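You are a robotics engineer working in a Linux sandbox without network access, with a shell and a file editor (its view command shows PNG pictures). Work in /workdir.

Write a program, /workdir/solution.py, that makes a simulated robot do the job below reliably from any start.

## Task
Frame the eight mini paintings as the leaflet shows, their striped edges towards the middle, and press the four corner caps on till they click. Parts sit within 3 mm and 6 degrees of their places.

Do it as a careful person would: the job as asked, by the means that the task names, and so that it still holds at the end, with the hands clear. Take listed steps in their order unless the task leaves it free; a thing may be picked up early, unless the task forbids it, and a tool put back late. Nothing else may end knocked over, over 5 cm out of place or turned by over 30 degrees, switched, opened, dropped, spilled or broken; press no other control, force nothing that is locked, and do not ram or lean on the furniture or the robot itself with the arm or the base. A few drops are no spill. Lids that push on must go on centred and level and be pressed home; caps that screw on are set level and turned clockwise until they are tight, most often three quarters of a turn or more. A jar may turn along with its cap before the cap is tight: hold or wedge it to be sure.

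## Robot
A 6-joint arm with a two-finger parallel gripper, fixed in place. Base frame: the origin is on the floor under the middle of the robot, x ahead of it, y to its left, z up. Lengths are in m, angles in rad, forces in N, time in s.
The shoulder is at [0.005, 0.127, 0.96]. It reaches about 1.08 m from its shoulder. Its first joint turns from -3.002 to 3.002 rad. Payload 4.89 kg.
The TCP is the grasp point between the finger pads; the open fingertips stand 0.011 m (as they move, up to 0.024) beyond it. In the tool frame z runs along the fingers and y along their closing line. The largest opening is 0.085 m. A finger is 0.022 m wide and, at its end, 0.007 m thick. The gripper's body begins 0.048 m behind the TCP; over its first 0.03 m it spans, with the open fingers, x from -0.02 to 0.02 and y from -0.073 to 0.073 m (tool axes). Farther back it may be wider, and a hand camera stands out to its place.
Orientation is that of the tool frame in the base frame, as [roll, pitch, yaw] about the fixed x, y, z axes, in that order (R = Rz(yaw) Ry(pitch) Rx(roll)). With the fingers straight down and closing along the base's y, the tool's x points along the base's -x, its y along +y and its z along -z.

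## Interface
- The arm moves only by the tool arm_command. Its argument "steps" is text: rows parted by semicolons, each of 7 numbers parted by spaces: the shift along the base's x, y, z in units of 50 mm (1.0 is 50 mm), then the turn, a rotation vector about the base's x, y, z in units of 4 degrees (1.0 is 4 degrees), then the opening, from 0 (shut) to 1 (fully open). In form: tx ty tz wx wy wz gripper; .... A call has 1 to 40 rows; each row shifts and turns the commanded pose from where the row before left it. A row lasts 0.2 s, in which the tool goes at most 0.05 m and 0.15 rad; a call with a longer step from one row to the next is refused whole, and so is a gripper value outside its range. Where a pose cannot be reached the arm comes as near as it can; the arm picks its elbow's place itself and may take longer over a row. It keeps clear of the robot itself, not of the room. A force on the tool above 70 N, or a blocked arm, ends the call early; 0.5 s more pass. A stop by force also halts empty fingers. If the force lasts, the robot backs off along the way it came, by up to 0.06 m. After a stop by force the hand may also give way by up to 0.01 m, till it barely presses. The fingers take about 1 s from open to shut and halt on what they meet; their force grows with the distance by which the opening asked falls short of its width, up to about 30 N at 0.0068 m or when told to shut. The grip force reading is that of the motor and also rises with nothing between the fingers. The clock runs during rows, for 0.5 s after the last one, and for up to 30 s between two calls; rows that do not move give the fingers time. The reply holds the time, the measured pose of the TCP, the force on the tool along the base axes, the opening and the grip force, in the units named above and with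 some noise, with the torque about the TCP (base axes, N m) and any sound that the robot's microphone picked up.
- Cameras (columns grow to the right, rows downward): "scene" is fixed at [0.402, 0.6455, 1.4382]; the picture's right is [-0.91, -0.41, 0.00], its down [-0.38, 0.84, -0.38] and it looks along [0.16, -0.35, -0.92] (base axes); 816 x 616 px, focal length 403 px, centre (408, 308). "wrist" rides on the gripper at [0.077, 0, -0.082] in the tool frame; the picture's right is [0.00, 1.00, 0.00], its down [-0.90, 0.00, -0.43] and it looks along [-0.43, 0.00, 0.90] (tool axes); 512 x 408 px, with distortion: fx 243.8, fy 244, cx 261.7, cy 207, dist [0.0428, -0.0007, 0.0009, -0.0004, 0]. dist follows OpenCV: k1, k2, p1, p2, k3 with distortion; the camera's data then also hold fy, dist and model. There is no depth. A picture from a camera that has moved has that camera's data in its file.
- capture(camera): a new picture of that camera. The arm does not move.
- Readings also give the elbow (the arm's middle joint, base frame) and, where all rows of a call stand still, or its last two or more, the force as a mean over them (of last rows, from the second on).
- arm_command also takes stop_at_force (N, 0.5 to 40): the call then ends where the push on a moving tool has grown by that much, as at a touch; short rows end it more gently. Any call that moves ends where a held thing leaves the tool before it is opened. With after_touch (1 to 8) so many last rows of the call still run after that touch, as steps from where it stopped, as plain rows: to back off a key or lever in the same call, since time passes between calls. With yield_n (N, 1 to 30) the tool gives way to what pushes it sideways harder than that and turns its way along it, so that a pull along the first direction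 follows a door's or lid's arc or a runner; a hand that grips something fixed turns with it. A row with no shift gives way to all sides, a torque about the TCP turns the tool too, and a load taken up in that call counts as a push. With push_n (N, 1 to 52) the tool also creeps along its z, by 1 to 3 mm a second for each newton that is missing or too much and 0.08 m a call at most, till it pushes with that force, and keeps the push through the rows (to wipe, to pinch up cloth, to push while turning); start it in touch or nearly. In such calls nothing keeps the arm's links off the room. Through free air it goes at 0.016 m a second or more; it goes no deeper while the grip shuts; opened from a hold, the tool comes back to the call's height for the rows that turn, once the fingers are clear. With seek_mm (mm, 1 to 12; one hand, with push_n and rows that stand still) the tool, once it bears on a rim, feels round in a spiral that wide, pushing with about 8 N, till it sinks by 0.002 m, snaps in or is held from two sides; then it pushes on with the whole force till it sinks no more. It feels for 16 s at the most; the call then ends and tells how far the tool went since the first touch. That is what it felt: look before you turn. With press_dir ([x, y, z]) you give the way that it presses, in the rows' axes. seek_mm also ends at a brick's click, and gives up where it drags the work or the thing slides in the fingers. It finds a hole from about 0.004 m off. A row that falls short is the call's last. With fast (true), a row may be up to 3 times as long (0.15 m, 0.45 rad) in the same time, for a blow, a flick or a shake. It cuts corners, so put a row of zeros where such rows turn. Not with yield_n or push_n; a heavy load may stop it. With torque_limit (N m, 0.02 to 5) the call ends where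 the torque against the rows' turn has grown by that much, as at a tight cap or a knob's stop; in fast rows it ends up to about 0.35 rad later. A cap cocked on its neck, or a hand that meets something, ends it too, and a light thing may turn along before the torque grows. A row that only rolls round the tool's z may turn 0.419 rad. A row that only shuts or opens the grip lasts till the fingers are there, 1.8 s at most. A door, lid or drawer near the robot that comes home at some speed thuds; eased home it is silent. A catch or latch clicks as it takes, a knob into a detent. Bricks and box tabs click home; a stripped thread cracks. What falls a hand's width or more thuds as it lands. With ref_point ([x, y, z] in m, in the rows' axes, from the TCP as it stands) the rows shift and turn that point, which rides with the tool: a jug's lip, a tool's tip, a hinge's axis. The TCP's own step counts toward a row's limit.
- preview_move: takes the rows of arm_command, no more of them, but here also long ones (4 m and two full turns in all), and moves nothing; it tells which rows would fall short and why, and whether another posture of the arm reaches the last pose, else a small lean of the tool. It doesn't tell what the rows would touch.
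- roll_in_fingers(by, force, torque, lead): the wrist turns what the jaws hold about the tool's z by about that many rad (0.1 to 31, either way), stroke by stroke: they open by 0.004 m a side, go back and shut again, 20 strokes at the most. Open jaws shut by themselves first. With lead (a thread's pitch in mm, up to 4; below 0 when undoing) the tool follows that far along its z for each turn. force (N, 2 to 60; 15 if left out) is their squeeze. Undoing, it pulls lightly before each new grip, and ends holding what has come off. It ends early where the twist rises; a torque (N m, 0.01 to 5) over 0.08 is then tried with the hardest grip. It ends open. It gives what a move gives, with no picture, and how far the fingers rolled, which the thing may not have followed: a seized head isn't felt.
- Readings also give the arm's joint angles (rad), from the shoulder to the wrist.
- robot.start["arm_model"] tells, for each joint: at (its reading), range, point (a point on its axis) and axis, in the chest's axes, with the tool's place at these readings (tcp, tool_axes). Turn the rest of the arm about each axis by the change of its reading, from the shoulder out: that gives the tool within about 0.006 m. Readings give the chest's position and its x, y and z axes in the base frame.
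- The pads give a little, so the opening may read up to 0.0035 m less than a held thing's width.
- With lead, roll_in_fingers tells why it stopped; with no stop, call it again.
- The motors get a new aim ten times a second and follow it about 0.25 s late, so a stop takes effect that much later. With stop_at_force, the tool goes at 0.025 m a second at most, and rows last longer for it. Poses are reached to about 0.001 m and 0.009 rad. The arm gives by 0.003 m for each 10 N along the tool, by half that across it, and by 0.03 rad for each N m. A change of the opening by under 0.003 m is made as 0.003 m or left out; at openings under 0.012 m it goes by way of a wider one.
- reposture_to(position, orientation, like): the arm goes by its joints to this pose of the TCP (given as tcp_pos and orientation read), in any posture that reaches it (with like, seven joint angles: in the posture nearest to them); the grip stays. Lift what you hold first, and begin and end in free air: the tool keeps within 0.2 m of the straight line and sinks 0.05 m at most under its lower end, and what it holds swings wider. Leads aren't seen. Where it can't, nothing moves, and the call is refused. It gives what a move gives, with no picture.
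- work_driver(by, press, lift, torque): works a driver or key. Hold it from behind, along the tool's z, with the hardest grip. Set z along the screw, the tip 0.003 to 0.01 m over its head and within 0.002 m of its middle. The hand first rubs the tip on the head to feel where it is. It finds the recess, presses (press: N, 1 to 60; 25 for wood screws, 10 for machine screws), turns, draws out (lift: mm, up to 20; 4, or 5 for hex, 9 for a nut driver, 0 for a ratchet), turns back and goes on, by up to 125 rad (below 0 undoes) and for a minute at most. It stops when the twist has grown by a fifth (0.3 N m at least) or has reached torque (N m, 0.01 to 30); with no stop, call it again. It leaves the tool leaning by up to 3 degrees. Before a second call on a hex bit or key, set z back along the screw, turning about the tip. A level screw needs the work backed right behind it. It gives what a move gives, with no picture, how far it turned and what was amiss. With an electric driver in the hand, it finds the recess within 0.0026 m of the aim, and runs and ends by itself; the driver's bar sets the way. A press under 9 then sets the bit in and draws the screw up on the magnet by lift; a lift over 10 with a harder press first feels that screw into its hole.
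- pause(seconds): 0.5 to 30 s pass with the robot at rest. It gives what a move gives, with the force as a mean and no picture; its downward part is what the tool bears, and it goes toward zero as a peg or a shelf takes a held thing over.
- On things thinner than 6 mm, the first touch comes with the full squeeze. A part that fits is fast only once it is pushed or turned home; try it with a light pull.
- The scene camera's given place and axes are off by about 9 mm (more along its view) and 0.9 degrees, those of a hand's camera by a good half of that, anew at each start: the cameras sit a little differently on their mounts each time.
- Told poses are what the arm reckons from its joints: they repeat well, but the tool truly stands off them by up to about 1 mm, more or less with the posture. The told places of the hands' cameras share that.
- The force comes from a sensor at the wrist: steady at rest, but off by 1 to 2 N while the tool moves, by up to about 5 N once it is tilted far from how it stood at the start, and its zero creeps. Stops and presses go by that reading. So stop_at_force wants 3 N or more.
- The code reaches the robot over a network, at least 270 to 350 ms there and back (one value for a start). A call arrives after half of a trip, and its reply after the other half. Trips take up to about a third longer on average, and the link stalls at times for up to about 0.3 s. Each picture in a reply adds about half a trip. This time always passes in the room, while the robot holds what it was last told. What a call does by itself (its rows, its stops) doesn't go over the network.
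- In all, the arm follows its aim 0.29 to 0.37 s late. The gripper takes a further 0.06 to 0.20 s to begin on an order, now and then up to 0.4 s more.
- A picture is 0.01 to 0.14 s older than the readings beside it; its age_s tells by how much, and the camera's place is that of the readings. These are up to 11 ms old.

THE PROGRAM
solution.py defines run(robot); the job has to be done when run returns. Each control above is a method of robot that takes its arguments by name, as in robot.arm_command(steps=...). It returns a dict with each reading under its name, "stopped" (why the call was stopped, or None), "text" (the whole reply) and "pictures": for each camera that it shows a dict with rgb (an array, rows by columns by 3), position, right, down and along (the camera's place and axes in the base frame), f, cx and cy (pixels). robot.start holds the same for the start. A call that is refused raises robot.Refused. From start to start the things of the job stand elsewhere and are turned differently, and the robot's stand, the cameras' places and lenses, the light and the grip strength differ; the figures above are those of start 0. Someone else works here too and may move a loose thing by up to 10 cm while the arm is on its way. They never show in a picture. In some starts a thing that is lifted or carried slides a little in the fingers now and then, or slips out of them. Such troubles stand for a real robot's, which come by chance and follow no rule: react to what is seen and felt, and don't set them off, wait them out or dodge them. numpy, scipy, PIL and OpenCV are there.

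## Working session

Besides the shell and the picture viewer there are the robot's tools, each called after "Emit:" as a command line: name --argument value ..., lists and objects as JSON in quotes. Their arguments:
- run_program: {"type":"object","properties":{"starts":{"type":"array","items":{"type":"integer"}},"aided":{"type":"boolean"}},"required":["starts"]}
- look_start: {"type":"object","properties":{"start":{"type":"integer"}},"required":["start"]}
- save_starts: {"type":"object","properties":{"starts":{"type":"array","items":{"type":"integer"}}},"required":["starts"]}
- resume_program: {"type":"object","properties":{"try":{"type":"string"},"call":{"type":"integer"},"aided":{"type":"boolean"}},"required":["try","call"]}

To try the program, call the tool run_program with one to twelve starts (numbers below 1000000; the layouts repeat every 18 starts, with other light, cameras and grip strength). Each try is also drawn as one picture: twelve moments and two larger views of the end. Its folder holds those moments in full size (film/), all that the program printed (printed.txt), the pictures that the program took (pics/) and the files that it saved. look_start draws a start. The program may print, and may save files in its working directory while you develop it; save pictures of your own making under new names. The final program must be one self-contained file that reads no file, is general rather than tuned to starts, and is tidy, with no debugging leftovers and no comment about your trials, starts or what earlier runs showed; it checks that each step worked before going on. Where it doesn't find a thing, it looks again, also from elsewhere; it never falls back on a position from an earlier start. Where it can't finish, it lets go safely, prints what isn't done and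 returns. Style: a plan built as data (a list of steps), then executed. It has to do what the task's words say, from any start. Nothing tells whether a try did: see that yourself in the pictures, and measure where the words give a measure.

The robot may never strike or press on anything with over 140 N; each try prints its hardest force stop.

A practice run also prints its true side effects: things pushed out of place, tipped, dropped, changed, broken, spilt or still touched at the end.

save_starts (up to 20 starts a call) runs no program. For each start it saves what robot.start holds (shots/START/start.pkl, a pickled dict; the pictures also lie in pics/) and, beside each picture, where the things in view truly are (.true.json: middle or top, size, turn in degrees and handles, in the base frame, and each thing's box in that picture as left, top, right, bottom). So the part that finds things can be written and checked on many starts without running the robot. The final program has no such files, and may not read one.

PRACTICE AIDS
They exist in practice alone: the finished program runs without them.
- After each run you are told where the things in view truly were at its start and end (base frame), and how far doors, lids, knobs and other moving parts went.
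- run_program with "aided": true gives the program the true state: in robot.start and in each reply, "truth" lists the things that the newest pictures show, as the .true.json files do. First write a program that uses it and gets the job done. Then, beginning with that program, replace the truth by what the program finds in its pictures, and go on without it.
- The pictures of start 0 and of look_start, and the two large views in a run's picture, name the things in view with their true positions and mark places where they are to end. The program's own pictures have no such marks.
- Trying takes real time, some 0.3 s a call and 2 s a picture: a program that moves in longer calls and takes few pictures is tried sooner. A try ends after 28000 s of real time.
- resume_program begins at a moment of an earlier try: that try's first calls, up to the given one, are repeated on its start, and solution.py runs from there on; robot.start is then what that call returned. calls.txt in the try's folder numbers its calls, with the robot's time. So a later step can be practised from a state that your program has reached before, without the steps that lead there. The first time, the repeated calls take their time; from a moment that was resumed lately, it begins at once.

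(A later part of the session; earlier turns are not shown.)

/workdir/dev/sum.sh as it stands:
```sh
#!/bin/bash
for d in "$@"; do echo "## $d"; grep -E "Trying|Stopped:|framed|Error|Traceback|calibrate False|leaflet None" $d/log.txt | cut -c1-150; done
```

Emit:
run_program --starts '[44,45,46,47,48,49]' --aided true

```text
start 44: the program ran to its end; ended at 1445 s after 710 calls; force stops 0; side effects: none; picture: runs/019_start44/film.png
truly, at the start (base frame, m): backing board middle [0.582, 0.306, 0.772], turned -90.0 degrees; mini painting middle [0.503, -0.106, 0.757], turned -75.0 degrees; mini painting middle [0.634, 0.626, 0.757], turned -167.0 degrees; mini painting middle [0.558, 0.556, 0.757], turned -19.0 degrees; mini painting middle [0.701, 0.084, 0.757], turned 174.0 degrees; mini painting middle [0.597, 0.091, 0.757], turned -174.0 degrees; mini painting middle [0.463, 0.633, 0.755], turned 59.0 degrees; mini painting middle [0.457, -0.022, 0.754], turned 174.0 degrees; mini painting middle [0.538, 0.723, 0.756], turned -130.0 degrees; long frame rail middle [0.719, 0.305, 0.759], turned -90.0 degrees; short frame rail middle [0.764, 0.6, 0.759], turned -90.0 degrees; long frame rail middle [0.771, 0.305, 0.759], turned -90.0 degrees; short frame rail middle [0.681, -0.099, 0.759], turned -90.0 degrees; corner cap middle [0.694, 0.675, 0.756], turned 176.0 degrees; corner cap middle [0.666, 0.538, 0.756], turned -124.0 degrees; corner cap middle [0.562, -0.101, 0.756], turned 88.0 degrees
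truly, at the end (base frame, m): backing board middle [0.582, 0.306, 0.772], turned -90.0 degrees; mini painting middle [0.616, 0.405, 0.775], turned -91.0 degrees; mini painting middle [0.616, 0.339, 0.775], turned -91.0 degrees; mini painting middle [0.615, 0.274, 0.775], turned -91.0 degrees; mini painting middle [0.615, 0.207, 0.775], turned -90.0 degrees; mini painting middle [0.549, 0.405, 0.775], turned -91.0 degrees; mini painting middle [0.549, 0.339, 0.775], turned -90.0 degrees; mini painting middle [0.55, 0.273, 0.775], turned -89.0 degrees; mini painting middle [0.549, 0.207, 0.775], turned -90.0 degrees; long frame rail middle [0.667, 0.305, 0.777], turned -90.0 degrees; short frame rail middle [0.583, 0.456, 0.777], turned 180.0 degrees; long frame rail middle [0.498, 0.306, 0.777], turned -90.0 degrees; short frame rail middle [0.582, 0.156, 0.777], turned 0.0 degrees; corner cap middle [0.499, 0.456, 0.795], turned 147.0 degrees; corner cap middle [0.667, 0.456, 0.795], turned -119.0 degrees; corner cap middle [0.497, 0.157, 0.795], turned 118.0 degrees

start 45: the program ran to its end; ended at 1642 s after 746 calls; force stops 0; side effects: none; picture: runs/019_start45/film.png
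truly, at the start (base frame, m): backing board middle [0.687, 0.322, 0.772], turned -90.0 degrees; mini painting middle [0.609, 0.106, 0.757], turned 32.0 degrees; mini painting middle [0.713, 0.602, 0.757], turned -159.0 degrees; mini painting middle [0.628, 0.567, 0.757], turned -90.0 degrees; mini painting middle [0.809, -0.078, 0.757], turned 72.0 degrees; mini painting middle [0.761, 0.115, 0.757], turned -90.0 degrees; mini painting middle [0.575, 0.66, 0.756], turned -164.0 degrees; mini painting middle [0.67, -0.092, 0.756], turned -78.0 degrees; mini painting middle [0.897, 0.625, 0.757], turned -172.0 degrees; long frame rail middle [0.813, 0.215, 0.759], turned 89.0 degrees; short frame rail middle [0.713, 0.729, 0.759], turned 10.0 degrees; long frame rail middle [0.876, 0.321, 0.759], turned -90.0 degrees; short frame rail middle [0.885, 0.054, 0.759], turned 92.0 degrees; corner cap middle [0.568, 0.564, 0.748], turned -62.0 degrees; corner cap middle [0.655, 0.681, 0.756], turned -98.0 degrees; corner cap middle [0.755, 0.031, 0.756], turned 57.0 degrees
truly, at the end (base frame, m): backing board middle [0.687, 0.322, 0.772], turned -90.0 degrees; mini painting middle [0.721, 0.421, 0.775], turned -89.0 degrees; mini painting middle [0.72, 0.355, 0.775], turned -90.0 degrees; mini painting middle [0.72, 0.289, 0.775], turned -90.0 degrees; mini painting middle [0.72, 0.223, 0.775], turned -90.0 degrees; mini painting middle [0.654, 0.421, 0.775], turned -90.0 degrees; mini painting middle [0.655, 0.355, 0.775], turned -90.0 degrees; mini painting middle [0.654, 0.289, 0.775], turned -90.0 degrees; mini painting middle [0.654, 0.223, 0.775], turned -90.0 degrees; long frame rail middle [0.603, 0.322, 0.777], turned 90.0 degrees; short frame rail middle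 [0.687, 0.472, 0.777], turned 180.0 degrees; long frame rail middle [0.772, 0.322, 0.777], turned -90.0 degrees; short frame rail middle [0.745, -0.037, 0.759], turned -180.0 degrees; corner cap middle [0.568, 0.564, 0.748], turned -62.0 degrees; corner cap middle [0.655, 0.681, 0.756], turned -98.0 degrees; corner cap middle [0.755, 0.029, 0.756], turned 56.0 degrees

start 46: the program ran to its end; ended at 449 s after 229 calls; force stops 0; side effects: none; picture: runs/019_start46/film.png
truly, at the start (base frame, m): backing board middle [0.492, 0.191, 0.772], turned 91.0 degrees; mini painting middle [0.592, -0.082, 0.757], turned -144.0 degrees; mini painting middle [0.528, 0.556, 0.757], turned -133.0 degrees; mini painting middle [0.631, 0.433, 0.757], turned 38.0 degrees; mini painting middle [0.572, -0.206, 0.757], turned 179.0 degrees; mini painting middle [0.766, -0.13, 0.754], turned 2.0 degrees; mini painting middle [0.441, 0.553, 0.757], turned -136.0 degrees; mini painting middle [0.435, -0.173, 0.757], turned 119.0 degrees; mini painting middle [0.447, 0.424, 0.757], turned -48.0 degrees; long frame rail middle [0.667, 0.165, 0.759], turned -90.0 degrees; short frame rail middle [0.693, 0.525, 0.759], turned 88.0 degrees; long frame rail middle [0.719, 0.165, 0.759], turned -90.0 degrees; short frame rail middle [0.69, -0.198, 0.759], turned -97.0 degrees; corner cap middle [0.744, 0.353, 0.756], turned -105.0 degrees; corner cap middle [0.624, 0.541, 0.756], turned -86.0 degrees; corner cap middle [0.438, -0.031, 0.756], turned 168.0 degrees
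truly, at the end (base frame, m): backing board middle [0.492, 0.191, 0.772], turned 91.0 degrees; mini painting middle [0.524, 0.29, 0.775], turned -89.0 degrees; mini painting middle [0.524, 0.224, 0.775], turned -89.0 degrees; mini painting middle [0.593, 0.242, 0.772], turned -50.0 degrees; mini painting middle [0.572, -0.206, 0.757], turned 179.0 degrees; mini painting middle [0.766, -0.13, 0.754], turned 2.0 degrees; mini painting middle [0.441, 0.553, 0.757], turned -136.0 degrees; mini painting middle [0.435, -0.173, 0.757], turned 119.0 degrees; mini painting middle [0.447, 0.424, 0.757], turned -48.0 degrees; long frame rail middle [0.667, 0.165, 0.759], turned -90.0 degrees; short frame rail middle [0.693, 0.525, 0.759], turned 88.0 degrees; long frame rail middle [0.719, 0.165, 0.759], turned -90.0 degrees; short frame rail middle [0.69, -0.198, 0.759], turned -97.0 degrees; corner cap middle [0.744, 0.353, 0.756], turned -105.0 degrees; corner cap middle [0.624, 0.541, 0.756], turned -86.0 degrees; corner cap middle [0.438, -0.031, 0.756], turned 168.0 degrees

start 47: the program ran to its end; ended at 1501 s after 690 calls; force stops 1, the hardest at 70 N; side effects: none; picture: runs/019_start47/film.png
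truly, at the start (base frame, m): backing board middle [0.597, 0.341, 0.772], turned 93.0 degrees; mini painting middle [0.576, -0.049, 0.756], turned -113.0 degrees; mini painting middle [0.828, 0.658, 0.757], turned -161.0 degrees; mini painting middle [0.72, 0.698, 0.757], turned 19.0 degrees; mini painting middle [0.655, 0.104, 0.757], turned 90.0 degrees; mini painting middle [0.558, 0.107, 0.757], turned -82.0 degrees; mini painting middle [0.513, 0.668, 0.755], turned -172.0 degrees; mini painting middle [0.751, 0.015, 0.757], turned 23.0 degrees; mini painting middle [0.656, 0.59, 0.757], turned 172.0 degrees; long frame rail middle [0.767, 0.365, 0.759], turned -90.0 degrees; short frame rail middle [0.703, 0.803, 0.75], turned -2.0 degrees; long frame rail middle [0.819, 0.365, 0.759], turned -90.0 degrees; short frame rail middle [0.81, 0.07, 0.759], turned -90.0 degrees; corner cap middle [0.704, 0.53, 0.756], turned 179.0 degrees; corner cap middle [0.619, 0.722, 0.756], turned 85.0 degrees; corner cap middle [0.769, 0.163, 0.756], turned 75.0 degrees
truly, at the end (base frame, m): backing board middle [0.599, 0.332, 0.772], turned 92.0 degrees; mini painting middle [0.628, 0.433, 0.775], turned -89.0 degrees; mini painting middle [0.631, 0.366, 0.775], turned -89.0 degrees; mini painting middle [0.633, 0.3, 0.775], turned -87.0 degrees; mini painting middle [0.635, 0.234, 0.775], turned -88.0 degrees; mini painting middle [0.561, 0.43, 0.775], turned -88.0 degrees; mini painting middle [0.564, 0.364, 0.775], turned -87.0 degrees; mini painting middle [0.568, 0.299, 0.775], turned -87.0 degrees; mini painting middle [0.569, 0.232, 0.775], turned -88.0 degrees; long frame rail middle [0.683, 0.336, 0.777], turned -88.0 degrees; short frame rail middle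 [0.657, 0.067, 0.759], turned 19.0 degrees; long frame rail middle [0.515, 0.329, 0.777], turned -88.0 degrees; short frame rail middle [0.81, 0.07, 0.759], turned -90.0 degrees; corner cap middle [0.704, 0.53, 0.756], turned 179.0 degrees; corner cap middle [0.619, 0.722, 0.756], turned 85.0 degrees; corner cap middle [0.769, 0.163, 0.756], turned 75.0 degrees

start 48: the program ran to its end; ended at 1159 s after 641 calls; force stops 0; side effects: none; picture: runs/019_start48/film.png
truly, at the start (base frame, m): backing board middle [0.633, 0.178, 0.772], turned -91.0 degrees; mini painting middle [0.567, -0.065, 0.757], turned -1.0 degrees; mini painting middle [0.645, 0.573, 0.757], turned 46.0 degrees; mini painting middle [0.564, 0.449, 0.757], turned 152.0 degrees; mini painting middle [0.591, -0.162, 0.757], turned -68.0 degrees; mini painting middle [0.652, -0.067, 0.757], turned 89.0 degrees; mini painting middle [0.759, 0.512, 0.757], turned -88.0 degrees; mini painting middle [0.756, -0.183, 0.757], turned -3.0 degrees; mini painting middle [0.542, 0.588, 0.755], turned 31.0 degrees; long frame rail middle [0.776, 0.26, 0.759], turned -95.0 degrees; short frame rail middle [0.845, 0.49, 0.759], turned 101.0 degrees; long frame rail middle [0.822, 0.174, 0.759], turned -91.0 degrees; short frame rail middle [0.805, -0.121, 0.759], turned -91.0 degrees; corner cap middle [0.499, 0.528, 0.747], turned 16.0 degrees; corner cap middle [0.652, 0.364, 0.756], turned -151.0 degrees; corner cap middle [0.859, -0.136, 0.747], turned 60.0 degrees
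truly, at the end (base frame, m): backing board middle [0.633, 0.178, 0.772], turned -91.0 degrees; mini painting middle [0.669, 0.277, 0.775], turned -92.0 degrees; mini painting middle [0.667, 0.21, 0.775], turned -92.0 degrees; mini painting middle [0.665, 0.144, 0.775], turned -92.0 degrees; mini painting middle [0.663, 0.078, 0.775], turned -92.0 degrees; mini painting middle [0.603, 0.279, 0.775], turned -91.0 degrees; mini painting middle [0.601, 0.213, 0.775], turned -91.0 degrees; mini painting middle [0.599, 0.147, 0.775], turned -92.0 degrees; mini painting middle [0.542, 0.589, 0.755], turned 32.0 degrees; long frame rail middle [0.776, 0.26, 0.759], turned -95.0 degrees; short frame rail middle [0.845, 0.49, 0.759], turned 101.0 degrees; long frame rail middle [0.822, 0.174, 0.759], turned -91.0 degrees; short frame rail middle [0.805, -0.121, 0.759], turned -91.0 degrees; corner cap middle [0.499, 0.528, 0.747], turned 16.0 degrees; corner cap middle [0.652, 0.364, 0.756], turned -151.0 degrees; corner cap middle [0.719, -0.025, 0.756], turned -43.0 degrees

start 49: the program ran to its end; ended at 1883 s after 877 calls; force stops 0; side effects: none; picture: runs/019_start49/film.png
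truly, at the start (base frame, m): backing board middle [0.53, 0.265, 0.772], turned -90.0 degrees; mini painting middle [0.531, -0.151, 0.756], turned 31.0 degrees; mini painting middle [0.583, 0.644, 0.757], turned 99.0 degrees; mini painting middle [0.436, 0.476, 0.757], turned 168.0 degrees; mini painting middle [0.611, 0.02, 0.757], turned 84.0 degrees; mini painting middle [0.638, -0.135, 0.757], turned -131.0 degrees; mini painting middle [0.435, 0.609, 0.757], turned -158.0 degrees; mini painting middle [0.414, -0.07, 0.756], turned 111.0 degrees; mini painting middle [0.514, 0.5, 0.757], turned 110.0 degrees; long frame rail middle [0.667, 0.265, 0.759], turned -90.0 degrees; short frame rail middle [0.71, 0.56, 0.759], turned -90.0 degrees; long frame rail middle [0.719, 0.265, 0.759], turned -90.0 degrees; short frame rail middle [0.751, 0.015, 0.759], turned -171.0 degrees; corner cap middle [0.497, 0.654, 0.756], turned 48.0 degrees; corner cap middle [0.777, 0.541, 0.747], turned -10.0 degrees; corner cap middle [0.774, -0.038, 0.747], turned -116.0 degrees
truly, at the end (base frame, m): backing board middle [0.531, 0.254, 0.772], turned -90.0 degrees; mini painting middle [0.565, 0.354, 0.775], turned -91.0 degrees; mini painting middle [0.565, 0.287, 0.775], turned -90.0 degrees; mini painting middle [0.564, 0.221, 0.775], turned -90.0 degrees; mini painting middle [0.563, 0.155, 0.775], turned -91.0 degrees; mini painting middle [0.498, 0.354, 0.775], turned -90.0 degrees; mini painting middle [0.498, 0.287, 0.775], turned -90.0 degrees; mini painting middle [0.498, 0.221, 0.775], turned -90.0 degrees; mini painting middle [0.497, 0.156, 0.775], turned -91.0 degrees; long frame rail middle [0.615, 0.254, 0.777], turned 90.0 degrees; short frame rail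 middle [0.532, 0.405, 0.777], turned 180.0 degrees; long frame rail middle [0.447, 0.255, 0.777], turned -90.0 degrees; short frame rail middle [0.53, 0.104, 0.777], turned 0.0 degrees; corner cap middle [0.448, 0.405, 0.795], turned 25.0 degrees; corner cap middle [0.616, 0.404, 0.795], turned 33.0 degrees; corner cap middle [0.446, 0.105, 0.795], turned 129.0 degrees
```

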